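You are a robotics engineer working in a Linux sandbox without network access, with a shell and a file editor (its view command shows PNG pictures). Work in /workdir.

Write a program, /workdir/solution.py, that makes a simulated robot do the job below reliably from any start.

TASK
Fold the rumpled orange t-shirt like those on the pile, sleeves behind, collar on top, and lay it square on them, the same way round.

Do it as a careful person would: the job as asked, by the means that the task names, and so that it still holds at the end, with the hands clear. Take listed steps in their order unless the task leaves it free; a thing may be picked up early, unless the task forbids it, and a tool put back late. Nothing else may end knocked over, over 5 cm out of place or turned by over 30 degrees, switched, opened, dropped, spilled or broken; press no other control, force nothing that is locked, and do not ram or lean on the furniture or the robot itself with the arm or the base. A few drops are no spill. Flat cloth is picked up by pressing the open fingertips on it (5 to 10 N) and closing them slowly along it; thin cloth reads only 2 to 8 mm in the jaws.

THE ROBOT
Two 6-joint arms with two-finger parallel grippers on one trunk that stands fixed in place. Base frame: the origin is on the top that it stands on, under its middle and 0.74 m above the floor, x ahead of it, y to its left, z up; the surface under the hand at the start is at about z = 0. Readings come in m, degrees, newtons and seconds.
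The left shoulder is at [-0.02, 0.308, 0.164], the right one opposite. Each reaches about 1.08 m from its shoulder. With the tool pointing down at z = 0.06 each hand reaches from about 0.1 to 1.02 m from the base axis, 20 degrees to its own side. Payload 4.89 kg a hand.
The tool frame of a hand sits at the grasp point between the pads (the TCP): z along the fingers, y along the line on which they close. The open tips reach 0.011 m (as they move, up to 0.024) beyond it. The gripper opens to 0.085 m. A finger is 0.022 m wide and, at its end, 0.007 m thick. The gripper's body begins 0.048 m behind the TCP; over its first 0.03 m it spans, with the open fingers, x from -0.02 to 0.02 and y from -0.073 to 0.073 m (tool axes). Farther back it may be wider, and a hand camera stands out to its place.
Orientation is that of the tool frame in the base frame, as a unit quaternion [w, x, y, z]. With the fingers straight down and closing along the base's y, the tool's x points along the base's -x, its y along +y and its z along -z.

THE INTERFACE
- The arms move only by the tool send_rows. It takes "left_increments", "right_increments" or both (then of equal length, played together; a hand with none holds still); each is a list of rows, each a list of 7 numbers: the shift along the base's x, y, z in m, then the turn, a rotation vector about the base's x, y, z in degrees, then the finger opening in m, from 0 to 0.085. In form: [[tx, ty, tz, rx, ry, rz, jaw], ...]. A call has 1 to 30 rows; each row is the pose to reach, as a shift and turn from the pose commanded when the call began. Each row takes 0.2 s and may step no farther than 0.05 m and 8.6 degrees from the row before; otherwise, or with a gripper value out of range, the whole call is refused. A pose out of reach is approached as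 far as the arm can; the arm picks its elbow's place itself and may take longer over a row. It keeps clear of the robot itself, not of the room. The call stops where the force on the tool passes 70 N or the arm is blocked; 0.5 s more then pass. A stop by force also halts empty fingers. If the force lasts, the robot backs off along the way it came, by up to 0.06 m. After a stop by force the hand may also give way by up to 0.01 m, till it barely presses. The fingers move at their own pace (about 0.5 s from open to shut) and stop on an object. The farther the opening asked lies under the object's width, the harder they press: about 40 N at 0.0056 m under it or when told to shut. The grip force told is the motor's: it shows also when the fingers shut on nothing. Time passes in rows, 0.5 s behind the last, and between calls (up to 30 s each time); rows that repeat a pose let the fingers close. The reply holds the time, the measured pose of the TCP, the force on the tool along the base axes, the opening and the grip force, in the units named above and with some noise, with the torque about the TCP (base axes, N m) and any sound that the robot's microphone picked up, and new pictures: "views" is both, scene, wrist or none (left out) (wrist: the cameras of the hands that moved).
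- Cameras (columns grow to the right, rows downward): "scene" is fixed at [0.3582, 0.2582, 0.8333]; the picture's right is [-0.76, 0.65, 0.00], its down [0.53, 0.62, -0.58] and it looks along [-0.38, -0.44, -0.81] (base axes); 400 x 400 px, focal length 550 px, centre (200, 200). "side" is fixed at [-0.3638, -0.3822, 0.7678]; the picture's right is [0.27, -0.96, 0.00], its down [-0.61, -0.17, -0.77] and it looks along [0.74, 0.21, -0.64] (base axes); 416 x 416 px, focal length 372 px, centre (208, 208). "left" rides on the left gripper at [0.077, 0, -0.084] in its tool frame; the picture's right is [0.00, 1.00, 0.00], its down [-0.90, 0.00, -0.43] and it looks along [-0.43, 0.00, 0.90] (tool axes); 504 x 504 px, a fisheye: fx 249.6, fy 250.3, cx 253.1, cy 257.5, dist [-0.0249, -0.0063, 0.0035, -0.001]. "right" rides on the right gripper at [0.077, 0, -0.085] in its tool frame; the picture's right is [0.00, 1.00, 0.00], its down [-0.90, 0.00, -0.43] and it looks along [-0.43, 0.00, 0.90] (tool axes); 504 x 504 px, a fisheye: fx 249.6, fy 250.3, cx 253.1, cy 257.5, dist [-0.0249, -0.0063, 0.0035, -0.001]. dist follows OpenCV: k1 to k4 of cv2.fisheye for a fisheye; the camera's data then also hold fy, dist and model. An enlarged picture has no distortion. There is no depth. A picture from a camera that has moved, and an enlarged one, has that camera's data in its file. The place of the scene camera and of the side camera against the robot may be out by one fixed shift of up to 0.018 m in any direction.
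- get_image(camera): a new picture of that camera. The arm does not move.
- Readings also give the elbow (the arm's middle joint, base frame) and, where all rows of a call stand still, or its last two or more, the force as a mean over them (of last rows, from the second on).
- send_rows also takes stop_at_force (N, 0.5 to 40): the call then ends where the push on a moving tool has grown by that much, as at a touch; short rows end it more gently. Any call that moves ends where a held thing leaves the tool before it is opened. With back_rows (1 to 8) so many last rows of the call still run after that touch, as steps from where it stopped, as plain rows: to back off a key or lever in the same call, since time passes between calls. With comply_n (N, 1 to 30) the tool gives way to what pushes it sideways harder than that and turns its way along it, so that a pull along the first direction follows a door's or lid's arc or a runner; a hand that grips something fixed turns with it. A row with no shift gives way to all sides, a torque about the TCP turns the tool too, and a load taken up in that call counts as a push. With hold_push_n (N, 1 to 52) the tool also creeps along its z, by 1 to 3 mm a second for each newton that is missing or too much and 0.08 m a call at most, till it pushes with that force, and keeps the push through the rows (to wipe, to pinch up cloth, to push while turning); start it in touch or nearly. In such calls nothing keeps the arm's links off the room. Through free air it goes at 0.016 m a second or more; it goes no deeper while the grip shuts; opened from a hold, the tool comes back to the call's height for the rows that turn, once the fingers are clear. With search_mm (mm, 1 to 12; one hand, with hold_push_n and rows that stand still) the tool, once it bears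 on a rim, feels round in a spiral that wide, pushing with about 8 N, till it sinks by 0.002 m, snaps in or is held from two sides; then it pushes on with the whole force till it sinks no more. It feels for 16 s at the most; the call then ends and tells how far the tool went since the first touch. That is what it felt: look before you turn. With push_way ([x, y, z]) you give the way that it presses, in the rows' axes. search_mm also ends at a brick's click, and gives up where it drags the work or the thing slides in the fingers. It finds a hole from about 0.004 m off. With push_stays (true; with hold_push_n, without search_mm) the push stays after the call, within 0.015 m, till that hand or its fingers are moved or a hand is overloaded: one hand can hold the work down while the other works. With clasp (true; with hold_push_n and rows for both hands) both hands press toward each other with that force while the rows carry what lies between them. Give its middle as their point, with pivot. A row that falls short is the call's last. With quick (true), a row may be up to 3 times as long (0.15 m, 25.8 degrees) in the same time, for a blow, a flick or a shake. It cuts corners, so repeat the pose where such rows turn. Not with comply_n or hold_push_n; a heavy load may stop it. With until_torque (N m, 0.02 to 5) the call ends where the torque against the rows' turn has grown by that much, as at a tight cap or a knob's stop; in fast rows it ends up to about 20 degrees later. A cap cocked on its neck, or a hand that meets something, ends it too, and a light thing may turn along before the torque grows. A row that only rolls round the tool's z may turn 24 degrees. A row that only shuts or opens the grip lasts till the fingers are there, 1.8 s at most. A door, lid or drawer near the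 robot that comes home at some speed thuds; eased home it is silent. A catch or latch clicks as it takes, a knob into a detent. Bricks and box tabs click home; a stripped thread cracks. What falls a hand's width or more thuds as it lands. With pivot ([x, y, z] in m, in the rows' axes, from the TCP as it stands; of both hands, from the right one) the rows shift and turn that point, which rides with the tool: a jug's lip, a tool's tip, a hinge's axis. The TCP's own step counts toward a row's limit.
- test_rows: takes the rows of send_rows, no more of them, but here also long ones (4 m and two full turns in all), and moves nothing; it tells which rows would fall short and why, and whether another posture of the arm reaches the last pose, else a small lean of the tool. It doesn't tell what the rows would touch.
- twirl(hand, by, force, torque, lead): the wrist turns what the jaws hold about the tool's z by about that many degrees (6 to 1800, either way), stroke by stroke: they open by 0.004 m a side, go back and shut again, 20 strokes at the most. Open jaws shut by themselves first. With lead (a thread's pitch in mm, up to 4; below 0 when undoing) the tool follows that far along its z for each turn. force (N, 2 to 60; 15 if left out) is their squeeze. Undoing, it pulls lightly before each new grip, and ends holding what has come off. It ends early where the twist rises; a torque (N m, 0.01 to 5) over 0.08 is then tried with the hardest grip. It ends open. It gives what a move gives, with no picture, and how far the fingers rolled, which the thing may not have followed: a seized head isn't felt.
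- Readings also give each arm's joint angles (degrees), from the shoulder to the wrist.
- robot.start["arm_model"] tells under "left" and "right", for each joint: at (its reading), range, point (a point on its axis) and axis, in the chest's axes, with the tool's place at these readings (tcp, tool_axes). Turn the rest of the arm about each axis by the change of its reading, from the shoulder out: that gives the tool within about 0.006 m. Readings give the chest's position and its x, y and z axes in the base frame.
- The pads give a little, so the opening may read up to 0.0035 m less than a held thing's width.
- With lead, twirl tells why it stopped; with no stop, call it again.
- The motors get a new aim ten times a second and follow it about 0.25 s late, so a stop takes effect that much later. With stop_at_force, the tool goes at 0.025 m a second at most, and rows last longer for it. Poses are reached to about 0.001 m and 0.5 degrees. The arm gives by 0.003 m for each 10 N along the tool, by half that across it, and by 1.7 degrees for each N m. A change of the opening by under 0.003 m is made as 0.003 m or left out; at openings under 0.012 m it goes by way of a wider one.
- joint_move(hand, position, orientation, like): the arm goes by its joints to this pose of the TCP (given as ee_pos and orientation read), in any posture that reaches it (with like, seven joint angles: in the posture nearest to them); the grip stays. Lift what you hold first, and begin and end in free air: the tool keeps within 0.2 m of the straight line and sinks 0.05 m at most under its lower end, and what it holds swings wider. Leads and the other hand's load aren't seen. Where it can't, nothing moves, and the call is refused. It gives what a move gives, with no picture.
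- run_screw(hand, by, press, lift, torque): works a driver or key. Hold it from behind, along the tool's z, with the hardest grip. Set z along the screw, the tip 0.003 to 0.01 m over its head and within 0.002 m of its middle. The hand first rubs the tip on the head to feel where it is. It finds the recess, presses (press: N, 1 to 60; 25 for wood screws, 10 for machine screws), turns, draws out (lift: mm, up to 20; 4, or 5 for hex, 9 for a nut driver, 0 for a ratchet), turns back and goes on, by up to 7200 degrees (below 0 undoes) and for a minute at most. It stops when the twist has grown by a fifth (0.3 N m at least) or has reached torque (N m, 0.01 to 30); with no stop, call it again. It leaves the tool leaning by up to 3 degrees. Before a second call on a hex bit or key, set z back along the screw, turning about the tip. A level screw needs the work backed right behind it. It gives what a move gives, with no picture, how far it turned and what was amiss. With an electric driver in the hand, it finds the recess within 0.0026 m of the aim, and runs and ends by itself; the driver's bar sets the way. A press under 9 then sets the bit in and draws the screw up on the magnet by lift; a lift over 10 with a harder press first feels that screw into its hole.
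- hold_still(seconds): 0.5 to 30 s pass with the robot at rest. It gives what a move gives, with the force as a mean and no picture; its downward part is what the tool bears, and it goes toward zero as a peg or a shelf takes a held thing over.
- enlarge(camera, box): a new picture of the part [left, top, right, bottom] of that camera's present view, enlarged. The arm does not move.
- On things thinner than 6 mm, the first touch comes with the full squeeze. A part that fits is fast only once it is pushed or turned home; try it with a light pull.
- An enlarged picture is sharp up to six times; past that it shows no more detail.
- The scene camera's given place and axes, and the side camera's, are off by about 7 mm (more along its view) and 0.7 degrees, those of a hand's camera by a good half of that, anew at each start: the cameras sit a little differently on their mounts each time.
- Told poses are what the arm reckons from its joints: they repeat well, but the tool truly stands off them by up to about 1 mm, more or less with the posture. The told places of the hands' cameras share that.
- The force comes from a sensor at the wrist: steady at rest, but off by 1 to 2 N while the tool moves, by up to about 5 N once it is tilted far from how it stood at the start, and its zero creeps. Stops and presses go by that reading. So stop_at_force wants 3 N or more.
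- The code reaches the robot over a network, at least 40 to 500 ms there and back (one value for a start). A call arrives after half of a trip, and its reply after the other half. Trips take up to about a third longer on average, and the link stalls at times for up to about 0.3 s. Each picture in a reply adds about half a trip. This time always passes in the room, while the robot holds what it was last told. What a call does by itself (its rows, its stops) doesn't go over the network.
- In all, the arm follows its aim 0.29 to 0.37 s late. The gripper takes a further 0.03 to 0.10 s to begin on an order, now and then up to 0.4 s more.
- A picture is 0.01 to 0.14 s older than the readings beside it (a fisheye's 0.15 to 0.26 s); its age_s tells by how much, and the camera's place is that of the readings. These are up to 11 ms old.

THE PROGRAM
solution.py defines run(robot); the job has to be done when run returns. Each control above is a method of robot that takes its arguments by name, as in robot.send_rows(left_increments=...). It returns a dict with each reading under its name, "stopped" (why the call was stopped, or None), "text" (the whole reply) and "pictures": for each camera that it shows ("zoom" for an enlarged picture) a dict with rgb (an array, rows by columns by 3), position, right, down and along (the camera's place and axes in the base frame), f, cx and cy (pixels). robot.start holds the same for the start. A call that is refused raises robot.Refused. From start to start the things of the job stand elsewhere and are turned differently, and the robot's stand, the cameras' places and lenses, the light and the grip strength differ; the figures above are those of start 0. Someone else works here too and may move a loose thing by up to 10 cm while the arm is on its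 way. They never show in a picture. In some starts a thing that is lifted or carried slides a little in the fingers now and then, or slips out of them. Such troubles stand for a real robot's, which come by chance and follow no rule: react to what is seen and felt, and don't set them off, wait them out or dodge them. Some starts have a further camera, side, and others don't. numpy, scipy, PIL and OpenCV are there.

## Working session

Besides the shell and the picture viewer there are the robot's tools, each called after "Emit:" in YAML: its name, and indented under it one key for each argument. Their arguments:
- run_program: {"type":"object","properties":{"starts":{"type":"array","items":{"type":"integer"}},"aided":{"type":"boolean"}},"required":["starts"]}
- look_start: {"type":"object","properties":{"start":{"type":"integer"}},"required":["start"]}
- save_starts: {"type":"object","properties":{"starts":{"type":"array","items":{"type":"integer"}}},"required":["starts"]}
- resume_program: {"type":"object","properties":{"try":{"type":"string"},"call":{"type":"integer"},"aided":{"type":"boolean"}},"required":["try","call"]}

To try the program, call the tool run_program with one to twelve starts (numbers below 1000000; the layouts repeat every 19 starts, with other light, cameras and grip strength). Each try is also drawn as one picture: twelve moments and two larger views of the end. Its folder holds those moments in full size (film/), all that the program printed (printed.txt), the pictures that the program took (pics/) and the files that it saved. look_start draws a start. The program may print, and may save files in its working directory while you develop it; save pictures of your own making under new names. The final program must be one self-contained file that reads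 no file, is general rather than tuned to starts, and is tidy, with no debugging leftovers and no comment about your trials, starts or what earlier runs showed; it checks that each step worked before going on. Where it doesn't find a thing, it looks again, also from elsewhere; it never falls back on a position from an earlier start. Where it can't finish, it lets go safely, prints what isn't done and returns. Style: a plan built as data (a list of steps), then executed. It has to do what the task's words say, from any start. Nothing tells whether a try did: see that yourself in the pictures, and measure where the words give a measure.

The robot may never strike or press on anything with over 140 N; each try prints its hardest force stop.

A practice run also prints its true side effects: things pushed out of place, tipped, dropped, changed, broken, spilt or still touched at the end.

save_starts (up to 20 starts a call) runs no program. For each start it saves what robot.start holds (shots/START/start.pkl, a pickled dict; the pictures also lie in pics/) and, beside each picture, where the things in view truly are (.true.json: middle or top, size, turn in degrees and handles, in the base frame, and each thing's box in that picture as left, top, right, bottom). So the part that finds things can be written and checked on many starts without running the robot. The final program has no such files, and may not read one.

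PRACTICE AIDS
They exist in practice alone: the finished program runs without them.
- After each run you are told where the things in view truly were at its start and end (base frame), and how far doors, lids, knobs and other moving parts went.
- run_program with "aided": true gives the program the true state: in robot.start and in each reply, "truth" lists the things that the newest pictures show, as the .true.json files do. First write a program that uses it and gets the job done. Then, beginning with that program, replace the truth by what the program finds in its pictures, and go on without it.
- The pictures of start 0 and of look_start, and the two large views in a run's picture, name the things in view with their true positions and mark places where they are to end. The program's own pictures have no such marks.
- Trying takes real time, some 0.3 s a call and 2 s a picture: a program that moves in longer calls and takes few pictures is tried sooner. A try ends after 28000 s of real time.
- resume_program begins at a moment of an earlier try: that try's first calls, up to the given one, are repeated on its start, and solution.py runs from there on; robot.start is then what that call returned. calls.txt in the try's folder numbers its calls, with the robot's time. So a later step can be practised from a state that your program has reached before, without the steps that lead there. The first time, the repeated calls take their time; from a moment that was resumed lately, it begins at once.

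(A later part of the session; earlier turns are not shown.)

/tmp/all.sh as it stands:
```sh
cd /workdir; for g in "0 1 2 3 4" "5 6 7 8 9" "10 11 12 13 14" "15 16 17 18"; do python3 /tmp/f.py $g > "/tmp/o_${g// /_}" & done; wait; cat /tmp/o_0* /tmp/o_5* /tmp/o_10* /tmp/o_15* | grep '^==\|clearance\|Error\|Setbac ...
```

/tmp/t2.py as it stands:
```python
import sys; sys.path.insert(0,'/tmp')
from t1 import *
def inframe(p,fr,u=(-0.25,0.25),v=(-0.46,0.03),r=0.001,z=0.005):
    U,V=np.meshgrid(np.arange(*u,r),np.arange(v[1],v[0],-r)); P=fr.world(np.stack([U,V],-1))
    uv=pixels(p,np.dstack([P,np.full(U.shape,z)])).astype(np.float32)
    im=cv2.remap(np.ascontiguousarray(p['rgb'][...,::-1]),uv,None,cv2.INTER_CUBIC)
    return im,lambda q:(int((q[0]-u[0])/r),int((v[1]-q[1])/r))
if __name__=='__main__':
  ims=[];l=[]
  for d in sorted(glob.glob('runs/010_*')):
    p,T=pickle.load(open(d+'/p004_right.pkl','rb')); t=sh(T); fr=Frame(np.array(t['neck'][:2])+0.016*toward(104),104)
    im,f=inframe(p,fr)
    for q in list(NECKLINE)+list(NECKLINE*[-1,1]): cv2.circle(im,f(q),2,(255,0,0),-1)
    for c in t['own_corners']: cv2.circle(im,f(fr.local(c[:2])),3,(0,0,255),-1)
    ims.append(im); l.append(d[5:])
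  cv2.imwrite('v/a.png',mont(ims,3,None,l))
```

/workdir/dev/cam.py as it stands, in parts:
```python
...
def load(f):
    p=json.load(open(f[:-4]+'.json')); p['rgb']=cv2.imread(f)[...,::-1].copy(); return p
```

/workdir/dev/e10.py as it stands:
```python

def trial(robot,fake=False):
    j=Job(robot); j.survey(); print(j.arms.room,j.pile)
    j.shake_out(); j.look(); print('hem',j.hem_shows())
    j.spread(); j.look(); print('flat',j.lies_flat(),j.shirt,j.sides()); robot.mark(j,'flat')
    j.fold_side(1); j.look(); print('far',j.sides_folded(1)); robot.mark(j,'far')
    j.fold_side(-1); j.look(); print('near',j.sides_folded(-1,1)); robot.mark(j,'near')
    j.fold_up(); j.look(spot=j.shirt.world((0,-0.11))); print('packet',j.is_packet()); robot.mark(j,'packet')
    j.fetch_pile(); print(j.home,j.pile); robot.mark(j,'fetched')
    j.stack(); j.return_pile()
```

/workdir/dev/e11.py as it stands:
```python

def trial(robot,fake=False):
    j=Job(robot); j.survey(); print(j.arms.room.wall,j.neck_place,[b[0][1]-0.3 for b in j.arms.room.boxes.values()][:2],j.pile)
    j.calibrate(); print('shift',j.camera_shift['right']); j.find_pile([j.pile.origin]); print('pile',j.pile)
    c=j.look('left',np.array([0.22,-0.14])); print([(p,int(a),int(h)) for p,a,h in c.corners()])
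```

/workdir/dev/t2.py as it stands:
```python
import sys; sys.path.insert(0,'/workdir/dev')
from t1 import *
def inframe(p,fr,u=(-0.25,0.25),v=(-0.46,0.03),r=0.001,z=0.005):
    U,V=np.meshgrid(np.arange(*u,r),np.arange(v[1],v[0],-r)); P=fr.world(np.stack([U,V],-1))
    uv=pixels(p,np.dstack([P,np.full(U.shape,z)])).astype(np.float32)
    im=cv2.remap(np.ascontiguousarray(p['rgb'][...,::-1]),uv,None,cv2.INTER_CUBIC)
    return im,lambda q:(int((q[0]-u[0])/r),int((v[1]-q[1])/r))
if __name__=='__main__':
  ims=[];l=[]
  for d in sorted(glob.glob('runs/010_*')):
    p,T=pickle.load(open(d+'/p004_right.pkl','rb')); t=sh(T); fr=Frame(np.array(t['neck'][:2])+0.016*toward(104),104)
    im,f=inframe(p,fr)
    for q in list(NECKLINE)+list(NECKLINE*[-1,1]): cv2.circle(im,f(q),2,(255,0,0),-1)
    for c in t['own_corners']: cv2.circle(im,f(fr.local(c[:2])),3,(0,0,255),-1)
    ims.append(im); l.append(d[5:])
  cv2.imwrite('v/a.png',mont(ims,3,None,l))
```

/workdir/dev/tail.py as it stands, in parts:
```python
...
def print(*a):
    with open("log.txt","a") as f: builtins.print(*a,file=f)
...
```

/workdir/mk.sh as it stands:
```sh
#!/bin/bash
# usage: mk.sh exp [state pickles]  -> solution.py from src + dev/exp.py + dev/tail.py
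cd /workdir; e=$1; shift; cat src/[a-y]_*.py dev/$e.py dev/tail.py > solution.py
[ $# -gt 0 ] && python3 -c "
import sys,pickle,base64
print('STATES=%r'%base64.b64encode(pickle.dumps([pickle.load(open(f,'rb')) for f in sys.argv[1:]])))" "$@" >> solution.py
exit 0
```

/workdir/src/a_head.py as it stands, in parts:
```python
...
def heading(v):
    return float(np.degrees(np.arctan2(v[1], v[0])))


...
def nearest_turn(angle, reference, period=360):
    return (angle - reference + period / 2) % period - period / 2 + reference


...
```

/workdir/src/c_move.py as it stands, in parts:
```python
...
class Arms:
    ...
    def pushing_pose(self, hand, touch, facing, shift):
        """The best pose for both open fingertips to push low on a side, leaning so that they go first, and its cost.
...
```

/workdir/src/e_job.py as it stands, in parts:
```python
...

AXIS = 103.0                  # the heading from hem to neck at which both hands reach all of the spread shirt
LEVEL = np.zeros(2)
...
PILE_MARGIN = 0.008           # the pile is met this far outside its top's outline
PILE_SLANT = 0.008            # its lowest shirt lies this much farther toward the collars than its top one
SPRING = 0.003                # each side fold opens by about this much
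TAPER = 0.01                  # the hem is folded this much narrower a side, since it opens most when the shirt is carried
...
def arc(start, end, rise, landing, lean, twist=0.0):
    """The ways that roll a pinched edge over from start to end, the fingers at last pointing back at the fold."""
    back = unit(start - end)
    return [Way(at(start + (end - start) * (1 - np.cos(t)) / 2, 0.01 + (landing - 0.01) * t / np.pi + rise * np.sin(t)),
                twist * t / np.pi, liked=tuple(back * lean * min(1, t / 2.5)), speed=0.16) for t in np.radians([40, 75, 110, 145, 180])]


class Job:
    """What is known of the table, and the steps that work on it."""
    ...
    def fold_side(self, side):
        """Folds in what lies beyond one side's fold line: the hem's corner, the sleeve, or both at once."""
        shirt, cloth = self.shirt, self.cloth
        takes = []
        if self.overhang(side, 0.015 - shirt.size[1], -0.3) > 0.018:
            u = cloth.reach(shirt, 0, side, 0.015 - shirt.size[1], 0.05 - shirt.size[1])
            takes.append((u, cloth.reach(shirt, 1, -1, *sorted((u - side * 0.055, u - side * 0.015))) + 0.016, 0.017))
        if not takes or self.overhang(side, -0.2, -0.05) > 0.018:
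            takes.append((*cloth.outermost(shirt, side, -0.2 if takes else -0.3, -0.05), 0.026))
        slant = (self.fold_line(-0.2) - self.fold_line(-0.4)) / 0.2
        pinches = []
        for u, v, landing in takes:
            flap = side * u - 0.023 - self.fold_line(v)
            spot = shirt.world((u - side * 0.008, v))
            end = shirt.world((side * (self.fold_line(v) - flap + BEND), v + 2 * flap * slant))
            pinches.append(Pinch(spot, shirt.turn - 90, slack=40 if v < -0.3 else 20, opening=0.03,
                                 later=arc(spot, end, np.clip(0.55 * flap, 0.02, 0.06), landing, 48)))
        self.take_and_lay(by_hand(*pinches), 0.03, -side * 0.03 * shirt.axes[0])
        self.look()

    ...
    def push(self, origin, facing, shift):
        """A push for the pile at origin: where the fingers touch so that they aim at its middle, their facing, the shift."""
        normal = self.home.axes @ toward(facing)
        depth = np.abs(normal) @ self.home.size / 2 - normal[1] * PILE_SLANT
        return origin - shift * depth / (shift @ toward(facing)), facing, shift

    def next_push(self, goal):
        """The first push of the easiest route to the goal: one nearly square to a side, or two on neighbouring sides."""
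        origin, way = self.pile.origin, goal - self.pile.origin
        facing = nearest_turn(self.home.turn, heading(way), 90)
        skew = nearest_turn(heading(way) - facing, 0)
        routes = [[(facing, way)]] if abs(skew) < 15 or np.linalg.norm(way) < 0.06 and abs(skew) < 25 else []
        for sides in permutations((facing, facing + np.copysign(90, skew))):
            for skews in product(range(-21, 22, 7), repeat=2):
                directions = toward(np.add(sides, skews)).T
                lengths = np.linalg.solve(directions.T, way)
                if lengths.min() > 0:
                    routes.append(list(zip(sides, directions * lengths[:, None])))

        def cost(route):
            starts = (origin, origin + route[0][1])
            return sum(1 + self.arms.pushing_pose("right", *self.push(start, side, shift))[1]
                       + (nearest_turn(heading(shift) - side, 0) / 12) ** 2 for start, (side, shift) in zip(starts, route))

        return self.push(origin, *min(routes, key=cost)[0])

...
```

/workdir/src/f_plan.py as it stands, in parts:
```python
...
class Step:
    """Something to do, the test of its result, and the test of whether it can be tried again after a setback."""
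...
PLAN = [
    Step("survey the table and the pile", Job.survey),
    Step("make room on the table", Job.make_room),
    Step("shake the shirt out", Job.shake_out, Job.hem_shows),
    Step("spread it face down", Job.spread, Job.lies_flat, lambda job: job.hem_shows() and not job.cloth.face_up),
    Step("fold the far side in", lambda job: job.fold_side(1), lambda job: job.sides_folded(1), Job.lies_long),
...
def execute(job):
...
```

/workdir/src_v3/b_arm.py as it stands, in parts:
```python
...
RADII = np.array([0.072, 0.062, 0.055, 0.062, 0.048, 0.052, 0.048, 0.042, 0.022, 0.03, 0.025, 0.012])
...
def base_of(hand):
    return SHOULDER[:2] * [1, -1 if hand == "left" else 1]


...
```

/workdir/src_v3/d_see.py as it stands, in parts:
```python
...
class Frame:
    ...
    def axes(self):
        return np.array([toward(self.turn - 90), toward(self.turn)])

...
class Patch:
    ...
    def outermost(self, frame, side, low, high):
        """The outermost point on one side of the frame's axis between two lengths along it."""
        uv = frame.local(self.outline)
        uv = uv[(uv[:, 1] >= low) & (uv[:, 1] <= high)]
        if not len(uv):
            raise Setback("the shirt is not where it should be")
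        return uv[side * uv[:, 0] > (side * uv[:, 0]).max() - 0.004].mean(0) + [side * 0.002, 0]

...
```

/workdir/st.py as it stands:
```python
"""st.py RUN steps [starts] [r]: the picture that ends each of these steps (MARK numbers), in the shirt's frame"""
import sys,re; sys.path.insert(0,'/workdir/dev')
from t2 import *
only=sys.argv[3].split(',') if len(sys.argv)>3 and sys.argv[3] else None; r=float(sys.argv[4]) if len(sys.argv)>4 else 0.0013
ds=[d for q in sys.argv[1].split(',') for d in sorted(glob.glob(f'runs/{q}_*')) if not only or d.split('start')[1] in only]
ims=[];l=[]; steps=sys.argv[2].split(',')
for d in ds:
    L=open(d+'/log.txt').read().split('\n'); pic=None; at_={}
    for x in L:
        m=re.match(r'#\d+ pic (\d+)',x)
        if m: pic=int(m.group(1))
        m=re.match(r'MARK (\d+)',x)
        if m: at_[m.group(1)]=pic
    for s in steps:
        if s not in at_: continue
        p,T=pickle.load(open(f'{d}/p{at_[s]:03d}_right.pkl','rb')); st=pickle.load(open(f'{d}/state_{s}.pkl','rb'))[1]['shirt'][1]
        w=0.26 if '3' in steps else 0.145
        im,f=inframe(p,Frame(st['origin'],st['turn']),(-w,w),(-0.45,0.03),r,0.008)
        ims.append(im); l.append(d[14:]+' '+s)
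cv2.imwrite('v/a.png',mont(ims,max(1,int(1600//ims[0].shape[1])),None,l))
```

View /workdir/v/a.png

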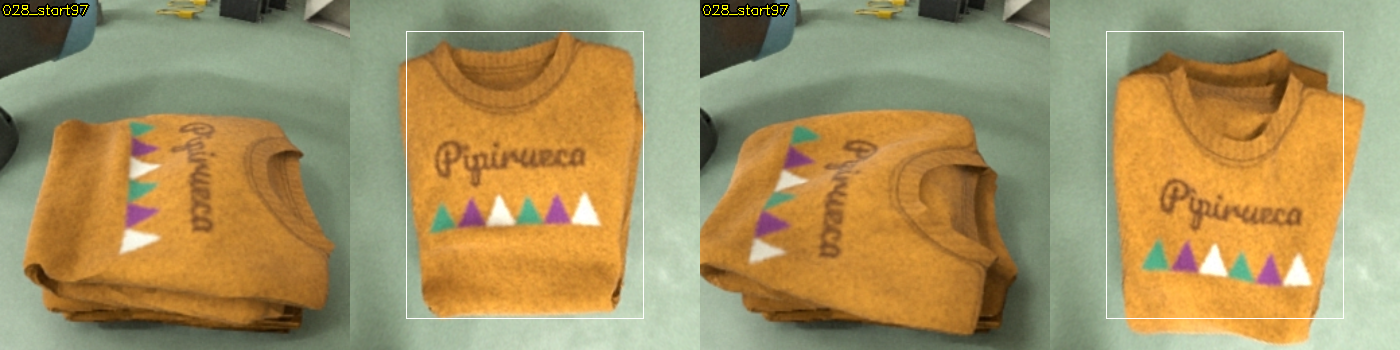

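```bash
cd /workdir; python3 st.py 029 3,4,5,6 121,117,114 0.0013; grep -h "reaches" runs/029_*/log.txt | awk 'NR%2==0'; sed -n '/MARK 3/,/MARK 6/p' runs/029_start121/log.txt | cut -c1-175
```

```text
   reaches [[71, 73, 75, 77, 77, 75, 75, 76, 76], [70, 74, 76, 78, 79, 80, 81, 85, 88]] line 0.084 length 0.434
   reaches [[68, 71, 73, 75, 78, 82, 84, 86, 88], [76, 77, 79, 81, 83, 84, 85, 89, 94]] line 0.085 length 0.436
   reaches [[83, 86, 88, 89, 89, 91, 92, 92, 93], [79, 81, 81, 81, 82, 84, 86, 90, 95]] line 0.087 length 0.438
   reaches [[59, 67, 71, 73, 75, 77, 78, 79, 80], [76, 74, 78, 78, 78, 80, 78, 81, 83]] line 0.083 length 0.423
   reaches [[52, 58, 62, 65, 68, 69, 70, 73, 75], [87, 89, 90, 90, 90, 89, 90, 91, 92]] line 0.085 length 0.435
   reaches [[55, 61, 65, 70, 73, 76, 79, 82, 83], [87, 87, 86, 86, 84, 83, 84, 87, 91]] line 0.085 length 0.430
   reaches [[68, 73, 74, 75, 76, 77, 77, 78, 77], [74, 78, 80, 81, 81, 81, 82, 85, 91]] line 0.083 length 0.429
   reaches [[83, 87, 80, 81, 82, 80, 80, 80, 80], [56, 64, 69, 74, 79, 82, 82, 86, 90]] line 0.084 length 0.430
   reaches [[80, 84, 87, 89, 91, 92, 92, 94, 96], [85, 85, 85, 86, 85, 85, 86, 89, 92]] line 0.087 length 0.443
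   reaches [[58, 66, 71, 75, 78, 80, 81, 82, 79], [82, 86, 87, 84, 82, 81, 82, 86, 92]] line 0.086 length 0.433
   reaches [[76, 80, 83, 84, 85, 84, 83, 82, 80], [66, 68, 69, 70, 71, 73, 76, 80, 86]] line 0.085 length 0.434
   reaches [[67, 73, 77, 80, 82, 85, 86, 88, 91], [70, 69, 73, 75, 76, 78, 80, 83, 85]] line 0.086 length 0.430
MARK 3 call 42
#43 t=88.8 real=11 cpu=0.6 n=13 L [0.494, -0.115, 0.03] F[0.2, -0.2, 0.3] w0.0299 g0.1 R [0.511, -0.392, 0.03] F[-0.7, 0.1, 0.5] w0.0299 g0.0 
#44 t=90.3 real=17 cpu=0.0 n=4 L [0.494, -0.114, 0.028] F[-0.1, 0.6, 6.6] w0.0304 g0.4 R [0.512, -0.392, 0.027] F[-1.6, -0.1, 7.0] w0.0304 g0.3 
#45 t=92.2 real=25 cpu=0.0 n=1 L [0.493, -0.115, 0.028] F[-0.5, -0.7, 6.0] w0.0029 g27.2 R [0.512, -0.392, 0.027] F[-2.0, -0.7, 7.2] w0.0035 g26.7 
#46 t=94.8 real=34 cpu=0.1 n=9 L [0.284, -0.161, 0.04] F[2.3, 0.1, -2.1] w0.0029 g26.5 R [0.397, -0.426, 0.036] F[-0.2, -0.4, 0.4] w0.0035 g26.7 
#47 t=95.8 real=12 cpu=0.0 n=1 L [0.284, -0.161, 0.041] F[2.2, 0.2, -2.0] w0.0299 g0.1 R [0.397, -0.426, 0.036] F[-0.4, -0.2, -0.2] w0.0297 g0.0 
#48 t=97.2 real=14 cpu=0.0 n=3 L [0.26, -0.165, 0.114] F[1.4, 0.2, -1.9] w0.0299 g0.1 R [0.372, -0.434, 0.107] F[-0.5, -0.4, -0.5] w0.0297 g0.0 
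#49 t=100.4 real=9 cpu=0.1 n=12 L [0.334, 0.12, 0.322] F[0.2, -0.3, -0.2] w0.0851 g0.1 R [0.371, -0.26, 0.372] F[-0.5, 0.2, -0.4] w0.0851 g0.1 
#50 pic 11 right
   reaches [[54, 63, 70, 75, 79, 82, 82, 85, 90]] line 0.084 length 0.430
STEP fold the far side in True
MARK 4 call 50
#51 t=105.2 real=10 cpu=0.6 n=17 L [0.126, -0.181, 0.03] F[0.1, 1.3, 3.8] w0.0304 g0.0 R [0.244, -0.471, 0.028] F[-1.0, 2.2, 2.6] w0.0299 g0.2 
#52 t=106.7 real=18 cpu=0.0 n=4 L [0.126, -0.181, 0.03] F[0.2, 0.8, 5.0] w0.0304 g0.0 R [0.244, -0.471, 0.028] F[-0.2, 2.3, 4.1] w0.0299 g0.7 
#53 t=107.8 real=17 cpu=0.0 n=1 L [0.127, -0.181, 0.03] F[1.7, 1.0, 6.2] w0.0035 g26.9 R [0.244, -0.47, 0.028] F[0.9, 1.4, 5.0] w0.0024 g26.8 
#54 t=110.4 real=37 cpu=0.0 n=9 L [0.308, -0.134, 0.041] F[-1.8, -0.6, 2.7] w0.0033 g26.8 R [0.365, -0.422, 0.034] F[0.4, 1.4, 0.9] w0.002 g26.5 
#55 t=111.5 real=18 cpu=0.0 n=1 L [0.308, -0.134, 0.041] F[-1.8, 0.4, 2.7] w0.0304 g0.0 R [0.365, -0.422, 0.035] F[0.0, 1.1, 0.6] w0.0299 g0.1 
#56 t=112.8 real=18 cpu=0.0 n=3 L [0.334, -0.126, 0.114] F[-1.5, 0.2, 1.2] w0.0304 g0.1 R [0.391, -0.414, 0.107] F[-0.1, 0.6, -0.2] w0.0299 g0.0 
#57 t=116.6 real=9 cpu=0.1 n=15 L [0.333, 0.12, 0.322] F[0.0, -0.1, -0.6] w0.0851 g0.1 R [0.371, -0.261, 0.372] F[-0.3, 0.4, -0.3] w0.0851 g0.1 
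#58 pic 12 right
   reaches [[83, 87, 80, 81, 82, 80, 80, 80, 80], [56, 64, 69, 74, 79, 82, 82, 86, 90]] line 0.084 length 0.430
STEP fold the near side in True
MARK 5 call 58
#59 t=122.4 real=15 cpu=0.6 n=21 L [0.422, -0.419, 0.032] F[0.0, 0.3, 0.4] w0.0361 g0.2 R [0.309, -0.45, 0.031] F[-0.3, -0.3, 0.0] w0.0363 g0.0 
#60 t=123.9 real=21 cpu=0.0 n=4 L [0.423, -0.419, 0.029] F[0.3, 0.4, 5.8] w0.0361 g0.7 R [0.31, -0.449, 0.026] F[-1.3, 0.9, 7.5] w0.0367 g0.5 
#61 t=125.3 real=25 cpu=0.0 n=1 L [0.422, -0.419, 0.029] F[-1.2, 0.4, 6.3] w0.0033 g26.7 R [0.31, -0.449, 0.027] F[0.3, 0.3, 6.7] w0.0024 g27.1 
#62 t=129.3 real=62 cpu=0.1 n=16 L [0.329, -0.039, 0.046] F[-0.2, 0.0, 1.5] w0.0029 g26.9 R [0.219, -0.058, 0.045] F[-0.8, -1.5, 0.8] w0.0024 g26.8 
#63 t=130.4 real=16 cpu=0.0 n=1 L [0.329, -0.039, 0.046] F[-0.1, 0.7, 1.1] w0.0361 g0.1 R [0.22, -0.058, 0.045] F[-0.9, -1.4, 0.8] w0.0363 g0.0 
#64 t=131.7 real=16 cpu=0.0 n=3 L [0.323, -0.017, 0.117] F[-0.3, -0.2, 1.0] w0.0361 g0.0 R [0.214, -0.037, 0.117] F[-0.1, -0.7, 1.0] w0.0363 g0.1 
#65 t=137.9 real=7 cpu=0.1 n=27 L [0.334, 0.12, 0.322] F[0.1, -0.8, -0.7] w0.0851 g0.1 R [0.372, -0.136, 0.372] F[0.3, -0.2, -0.7] w0.0851 g0.0 
#66 pic 13 right
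   packet [ 0.007 -0.091] -8.8 [0.182 0.225] 0.95
STEP fold the hem up True
MARK 6 call 66
```

View /workdir/v/a.png

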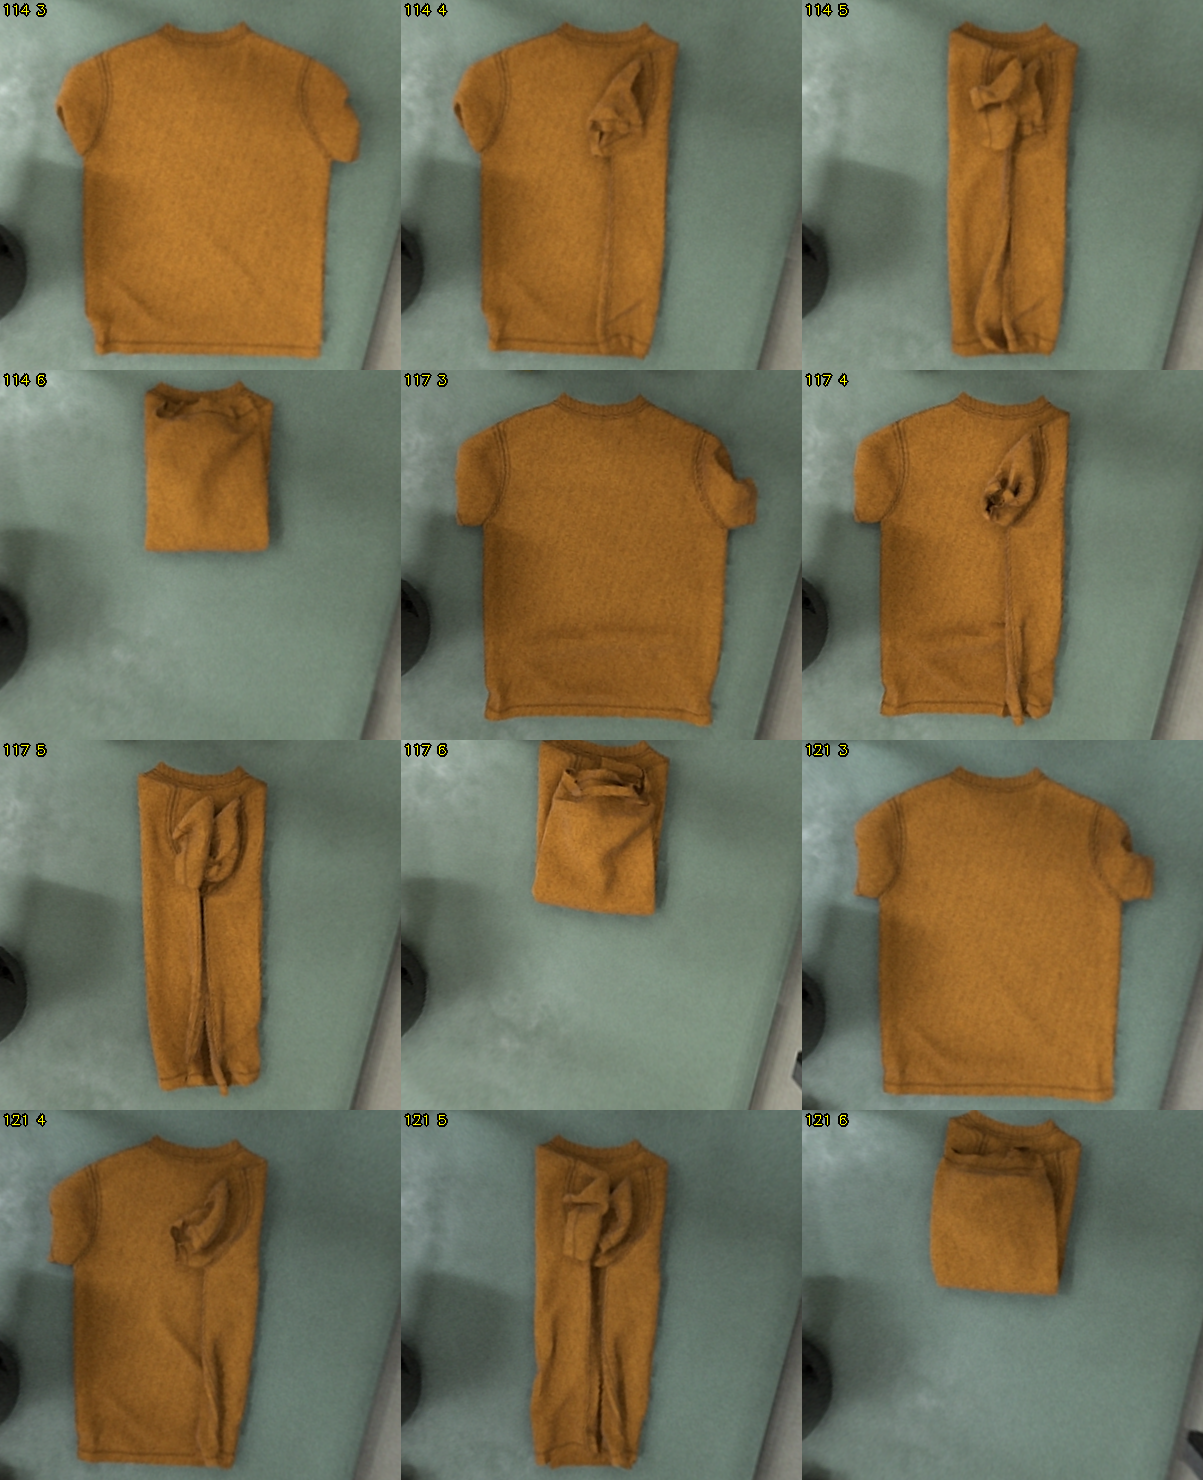

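```bash
cd /workdir; grep -n "rise\|arc(" dev/e[0-9]*.py src_v1/*.py | cut -c1-220 | head -40; for r in runs/0[12]*_*; do grep -h -o "VARIANT {[^}]*}" $r/log.txt 2>/dev/null | sed "s|^|${r:5:3} |"; done | sort | uniq -c | head -50
```

```text
dev/e9.py:62:            pin[h]=Pinch(p,phi+90,10,opening=op,later=[arc(30,0),arc(60,0),arc(88,0),arc(60,0.01),arc(40,0.012),arc(20,0.012),arc(0,0.012)])
src_v1/b_arm.py:42:    out, rise = ((fourth - SHOULDER) * ahead).sum(1), fourth[:, 2] - SHOULDER[2]
src_v1/b_arm.py:43:    reach = np.hypot(out, rise)
src_v1/b_arm.py:45:    lift = np.arctan2(out, rise) - np.arctan2(FOREARM * np.sin(knee), UPPER_ARM + FOREARM * np.cos(knee))
src_v1/d_see.py:101:        rise = ndimage.gaussian_filter1d(profile, 1.5, order=1) / CELL
src_v1/d_see.py:102:        return GRID[rows, 0, 0][rise.argmax()] if rise.max() > 1 else None
src_v1/e_job.py:18:def arc(start, end, rise, landing, lean, twist=0.0):
src_v1/e_job.py:21:    return [Way(at(start + (end - start) * (1 - np.cos(t)) / 2, 0.01 + (landing - 0.01) * t / np.pi + rise * np.sin(t)),
src_v1/e_job.py:201:                                 later=arc(spot, end, min(0.06, 0.55 * flap), landing, 48)))
src_v1/e_job.py:222:                                 later=arc(spot, end, 0.07, 0.028, 35, twist=-side * 70)))
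      4 020 VARIANT {'spring': 0.004, 'inset': 0.017}
      3 020 VARIANT {'spring': 0.004, 'inset': 0.028}
      5 020 VARIANT {'spring': 0.009, 'inset': 0.028}
      2 023 VARIANT {'spring': 0.004, 'inset': 0.017}
      3 023 VARIANT {'spring': 0.004, 'inset': 0.028}
      4 023 VARIANT {'spring': 0.009, 'inset': 0.017}
      3 023 VARIANT {'spring': 0.009, 'inset': 0.028}
      3 025 VARIANT {'taper': 0.01}
      4 025 VARIANT {'taper': 0.025}
      5 025 VARIANT {'taper': 0.04}
```

```bash
cd /workdir; grep -n -i "hem\b\|def " dev/e10.py dev/e11.py dev/e12.py dev/e13.py | cut -c1-200 | head -50; for r in 010 011 012 013 014 015 016 017 018 019; do f=$(ls -d runs/${r}_* | head -1); echo $r $(ls -d runs/${r}_* | wc -l) $(grep -h "def fold_up" -A14 $f/solution.py | grep -o "arc([^)]*)\|fold_ways([^)]*)" | head -2); done
```

```text
dev/e10.py:2:def trial(robot,fake=False):
dev/e10.py:4:    j.shake_out(); j.look(); print('hem',j.hem_shows())
dev/e11.py:2:def trial(robot,fake=False):
dev/e12.py:2:def stack_r(self,inside=0.008,opening=0.04,over=0.03):
dev/e12.py:23:def trial(robot,fake=False):
dev/e13.py:2:def stack_p(self,opening=0.05,tilt=10,force=10):
dev/e13.py:26:def trial(robot,fake=False):
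010 6
011 6
012 12 arc(spot, end, 0.07, 0.028, 35, twist=-side ba.py dev fin.py grid.py last.sh mk.sh mont.py pics pv.py runs rv.py rw.py seq.py shots show.py sl.py solution.py src src_v1 src_v2 src_v3 st.py start0 states v 70)
013 6 arc(spot, end, 0.07, 0.028, 35, twist=-side ba.py dev fin.py grid.py last.sh mk.sh mont.py pics pv.py runs rv.py rw.py seq.py shots show.py sl.py solution.py src src_v1 src_v2 src_v3 st.py start0 states v 70)
014 1 arc(spot, end, 0.07, 0.028, 35, twist=-side ba.py dev fin.py grid.py last.sh mk.sh mont.py pics pv.py runs rv.py rw.py seq.py shots show.py sl.py solution.py src src_v1 src_v2 src_v3 st.py start0 states v 70)
015 1 arc(spot, end, 0.07, 0.028, 35, twist=-side ba.py dev fin.py grid.py last.sh mk.sh mont.py pics pv.py runs rv.py rw.py seq.py shots show.py sl.py solution.py src src_v1 src_v2 src_v3 st.py start0 states v 70)
016 1 arc(spot, end, 0.07, 0.028, 35, twist=-side ba.py dev fin.py grid.py last.sh mk.sh mont.py pics pv.py runs rv.py rw.py seq.py shots show.py sl.py solution.py src src_v1 src_v2 src_v3 st.py start0 states v 70)
017 1 arc(spot, end, 0.07, 0.028, 35, twist=-side ba.py dev fin.py grid.py last.sh mk.sh mont.py pics pv.py runs rv.py rw.py seq.py shots show.py sl.py solution.py src src_v1 src_v2 src_v3 st.py start0 states v 70)
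018 1 arc(spot, end, 0.07, 0.028, 35, twist=-side ba.py dev fin.py grid.py last.sh mk.sh mont.py pics pv.py runs rv.py rw.py seq.py shots show.py sl.py solution.py src src_v1 src_v2 src_v3 st.py start0 states v 70)
019 0ls: cannot access 'runs/019_*': No such file or directory
ls: cannot access 'runs/019_*': No such file or directory
grep: /solution.py: No such file or directory
```

```bash
cd /workdir; python3 - <<'E'
def sub(f,a,b):
    s=open(f).read(); assert s.count(a)==1,(f,a,s.count(a)); open(f,'w').write(s.replace(a,b))
f='src/e_job.py'
sub(f,'''        def cost(route):
            starts = (origin, origin + route[0][1])
            return sum(1 + self.arms.pushing_pose("right", *self.push(start, side, shift))[1]
                       + (nearest_turn(heading(shift) - side, 0) / 12) ** 2 for start, (side, shift) in zip(starts, route))
''','''        wanted = min(BASE_ROOM, self.room_at_base(np.array([origin, goal])))

        def cost(route):
            starts = (origin, origin + route[0][1])
            return sum(1 + self.arms.pushing_pose("right", *self.push(start, side, shift))[1]
                       + (nearest_turn(heading(shift) - side, 0) / 12) ** 2
                       + (max(0, wanted - self.room_at_base(np.linspace(start, start + shift, 15))) / 0.003) ** 2
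                       for start, (side, shift) in zip(starts, route))
''')
sub(f,'''    def next_push(self, goal):''','''    def room_at_base(self, origins):
        """The least room between the right arm's base and the pile, were it at these places."""
        beyond = np.abs((base_of("right") - origins) @ self.home.axes.T) - self.home.size / 2 - PILE_MARGIN
        return np.linalg.norm(np.maximum(beyond, 0), axis=1).min() - RADII[0]

    def next_push(self, goal):''')
sub(f,'''SPRING = 0.003 ''','''BASE_ROOM = 0.04              # the sliding pile is kept this far from the arm's base
SPRING = 0.0   ''')
sub(f,'''landing, lean, twist=0.0):''','''landing, lean, twist=0.0, power=1):''')
sub(f,'''rise * np.sin(t)),''','''rise * np.sin(t) ** power),''')
sub(f,'''arc(spot, end, 0.07, 0.028, 35, twist=-side * 70)''','''arc(spot, end, VAR["rise"], 0.028, 35, twist=-side * 70, power=VAR["power"])''')
sub(f,'''cloth.outermost(shirt, side, -0.2 if takes else -0.3, -0.05), 0.026))''','''cloth.outermost(shirt, side, VAR["low"] if takes else -0.3, -0.05), 0.026))''')
sub(f,'''v + 2 * flap * slant))''','''v + (2 * flap * slant if v < -0.3 else VAR["dv"])))''')
sub(f,'''AXIS = 103.0 ''','''VAR = dict(rise=0.15, power=1, low=-0.2, dv=0)  # DEV
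AXIS = 103.0 ''')
E
cat > dev/e20.py <<'E'

KEYS={}
def trial(robot,fake=False):
    globals()['SETBACKS']=3
    j=Job(robot); h=int(1e4*sum(np.abs(robot.start['left_ee_pos']+robot.start['right_ee_pos'])))
    VAR.update([dict(rise=0.15,power=1),dict(rise=0.14,power=2)][h%2]); VAR.update([dict(low=-0.2,dv=-0.012),dict(low=-0.105,dv=0)][h//2%2])
    off=h//4%2; print('VARIANT',{**VAR,'off':off})
    if off and not fake:
        PLAN[9:]=[Step('take off',Job.make_room),Step('shake again',Job.shake_out,Job.hem_shows)]
    execute(j)
E
./mk.sh e20; cat > /tmp/h.py <<'E'
import sys,pickle,glob,numpy as np
for n in map(int,sys.argv[1:]):
    s=pickle.load(open(f'/workdir/shots/{n}/start.pkl','rb')); h=int(1e4*sum(np.abs(list(s['left_ee_pos'])+list(s['right_ee_pos'])))); print(n,h%2,h//2%2,h//4%2,s['left_ee_pos'])
E
python3 /tmp/h.py $(seq 0 18); time bash /tmp/all.sh; cat /tmp/o_* | grep '^==\|push' | cut -c1-60 | tr '\n' ' ' | sed 's/==/\n==/g; s/   push//g'
```

```text
0 1 0 0 [0.4729, -0.0403, 0.2955]
1 1 1 0 [0.3853, -0.0515, 0.3013]
2 1 0 0 [0.3848, -0.0543, 0.3068]
3 0 1 0 [0.3875, -0.0306, 0.3334]
4 1 0 0 [0.468, -0.0774, 0.2648]
5 0 0 0 [0.3851, -0.0524, 0.3543]
6 1 0 0 [0.4727, -0.0434, 0.297]
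7 0 1 0 [0.4719, -0.055, 0.2799]
8 1 0 0 [0.3871, -0.0316, 0.3449]
9 1 0 0 [0.3877, -0.0257, 0.34]
10 1 0 1 [0.4669, -0.0866, 0.3336]
11 0 1 0 [0.3873, -0.0362, 0.3623]
12 0 1 1 [0.4745, -0.0035, 0.2838]
13 1 0 1 [0.4748, 0.0001, 0.2718]
14 1 0 0 [0.4745, -0.0211, 0.2621]
15 0 1 0 [0.558, -0.0592, 0.3188]
16 0 1 1 [0.3841, -0.0555, 0.3071]
17 0 0 0 [0.5601, -0.0338, 0.307]
18 1 1 0 [0.4685, -0.0783, 0.3602]
== 0 t=232
== 1 t=228
== 2 t=229
== 3 t=232
== 4 t=233
== 5 t=234
== 6 t=230
== 7 t=237
== 8 t=230
== 9 t=234
== 10 t=232
== 11 t=239
== 12 t=234
== 13 t=229
== 14 t=230
== 15 t=227
== 16 t=227
== 17 t=231
== 18 t=231

== 0 t=232  -16 off 0 0.183 14.0 0.0 0.022 0.0 0.004  74 off 0 0.279 14.0 0.0 0.0 0.0 0.033  -106 off 0 0.279 14.0 0.0 0.0 180.0 0.043  164 off 0 0.183 14.0 0.0 0.0 180.0 0.034 
== 1 t=228  11 off -14 0.249 18.0 0.0 0.03 0.0 0.006  101 off 0 0.175 14.0 0.0 0.0 180.0 0.046  -79 off -21 0.123 14.0 0.0 0.0 0.0 0.019  -169 off 0 0.197 8.0 0.0 0.0 180.0 0.01 
== 2 t=229  15 off 0 0.279 14.0 0.0 0.012 0.0 0.005  105 off 0 0.118 14.0 0.0 0.0 180.0 0.046  -75 off -7 0.087 14.0 0.0 0.0 0.0 0.035  -165 off 7 0.271 11.0 0.0 0.0 180.0 0.008 
== 3 t=232  -14 off 0 0.131 14.0 0.0 0.0 0.0 0.024  76 off 0 0.306 14.0 0.0 0.0 0.0 0.029  -104 off 0 0.305 14.0 0.0 0.0 180.0 0.043  166 off 0 0.131 14.0 0.0 0.0 180.0 0.029 
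== 4 t=233  1 off 0 0.267 14.0 0.0 0.0 0.0 0.009  91 off 0 0.213 14.0 0.0 0.0 180.0 0.046  -89 off -14 0.218 14.0 0.0 0.0 0.0 0.025  -179 off 0 0.214 11.0 0.0 0.0 180.0 0.012 
== 10 t=232  21 off -7 0.335 14.0 0.0 0.0 0.0 0.012  111 off 0 0.14 14.0 0.0 0.0 180.0 0.046  -69 off -21 0.105 14.0 0.0 0.012 0.0 0.011  -159 off 0 0.295 8.0 0.0 0.012 180.0 0.004 
== 11 t=239  20 off -14 0.329 14.0 0.0 0.012 0.0 0.006  110 off 0 0.153 14.0 0.0 0.0 180.0 0.046  -70 off -21 0.115 14.0 0.0 0.012 0.0 0.007  -160 off 0 0.278 8.0 0.0 0.0 180.0 0.008  110 off 0 0.034 14.0 0.0 0.0 180.0 0.046 
== 12 t=234  7 off -7 0.312 14.0 0.0 0.0 0.0 0.006  97 off 0 0.202 14.0 0.0 0.0 180.0 0.046  -83 off -14 0.203 14.0 0.0 0.0 0.0 0.015  187 off -7 0.262 8.0 0.0 0.0 180.0 0.005 
== 13 t=229  -8 off 14 0.207 8.0 3.0 0.03 0.0 -0.001  82 off 0 0.146 14.0 0.0 0.0 0.0 0.046  -98 off 0 0.196 14.0 0.0 0.0 180.0 0.046  172 off 0 0.201 14.0 0.0 0.0 180.0 0.013 
== 14 t=230  4 off -7 0.238 14.0 0.0 0.03 0.0 0.004  94 off 0 0.189 14.0 0.0 0.0 180.0 0.046  -86 off -14 0.162 14.0 0.0 0.0 0.0 0.023  -176 off 0 0.197 8.0 0.0 0.0 180.0 0.007 
== 15 t=227  21 off 0 0.244 14.0 0.0 0.0 0.0 0.007  111 off 0 0.103 14.0 0.0 0.0 180.0 0.046  -69 off 0 0.041 14.0 0.0 0.0 0.0 0.018  -159 off 14 0.251 11.0 0.0 0.0 180.0 0.006 
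== 16 t=227  19 off 7 0.196 8.0 3.0 0.012 0.0 0.005  109 off 0 0.054 14.0 0.0 0.0 180.0 0.046  -71 off -7 0.055 14.0 0.0 0.0 0.0 0.029  -161 off 7 0.189 11.0 0.0 0.0 180.0 0.007 
== 17 t=231  0 off 0 0.229 14.0 0.0 0.03 0.0 0.004  90 off 0 0.183 14.0 0.0 0.0 0.0 0.036  -90 off -7 0.182 14.0 0.0 0.0 180.0 0.046  -180 off 0 0.205 14.0 0.0 0.0 180.0 0.01 
== 18 t=231  7 off 0 0.25 14.0 0.0 0.0 0.0 0.016  97 off 0 0.19 14.0 0.0 0.0 180.0 0.046  -83 off -14 0.196 14.0 0.0 0.0 0.0 0.019  -173 off 0 0.203 8.0 0.0 0.0 180.0 0.006 
== 5 t=234  -15 off 0 0.217 8.0 3.0 0.03 0.0 0.005  75 off 0 0.248 14.0 0.0 0.0 0.0 0.035  -105 off 0 0.248 14.0 0.0 0.0 180.0 0.042  165 off 0 0.217 14.0 0.0 0.0 180.0 0.02 
== 6 t=230  7 off 0 0.286 14.0 0.0 0.012 0.0 0.006  97 off 0 0.163 14.0 0.0 0.0 180.0 0.046  -83 off -7 0.165 14.0 0.0 0.0 0.0 0.043  -173 off 0 0.266 8.0 0.0 0.0 180.0 0.007 
== 7 t=237  0 off -14 0.35 18.0 0.0 0.03 0.0 0.003  90 off 7 0.243 14.0 0.0 0.0 0.0 0.037  -90 off -14 0.194 14.0 0.0 0.0 0.0 0.025  180 off -7 0.265 11.0 0.0 0.0 180.0 0.009 
== 8 t=230  10 off 0 0.238 8.0 3.0 0.03 0.0 0.004  100 off 0 0.108 14.0 0.0 0.0 180.0 0.046  -80 off -7 0.109 14.0 0.0 0.0 0.0 0.041  -170 off 0 0.225 8.0 0.0 0.0 180.0 0.007 
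== 9 t=234  10 off 0 0.284 14.0 0.0 0.0 0.0 0.044  100 off 0 0.2 14.0 0.0 0.0 180.0 0.046  -80 off -21 0.24 14.0 0.0 0.0 0.0 0.006  -170 off -7 0.199 14.0 0.0 0.0 180.0 0.005 
real	3m2.546s
user	5m56.546s
sys	0m4.864s
```

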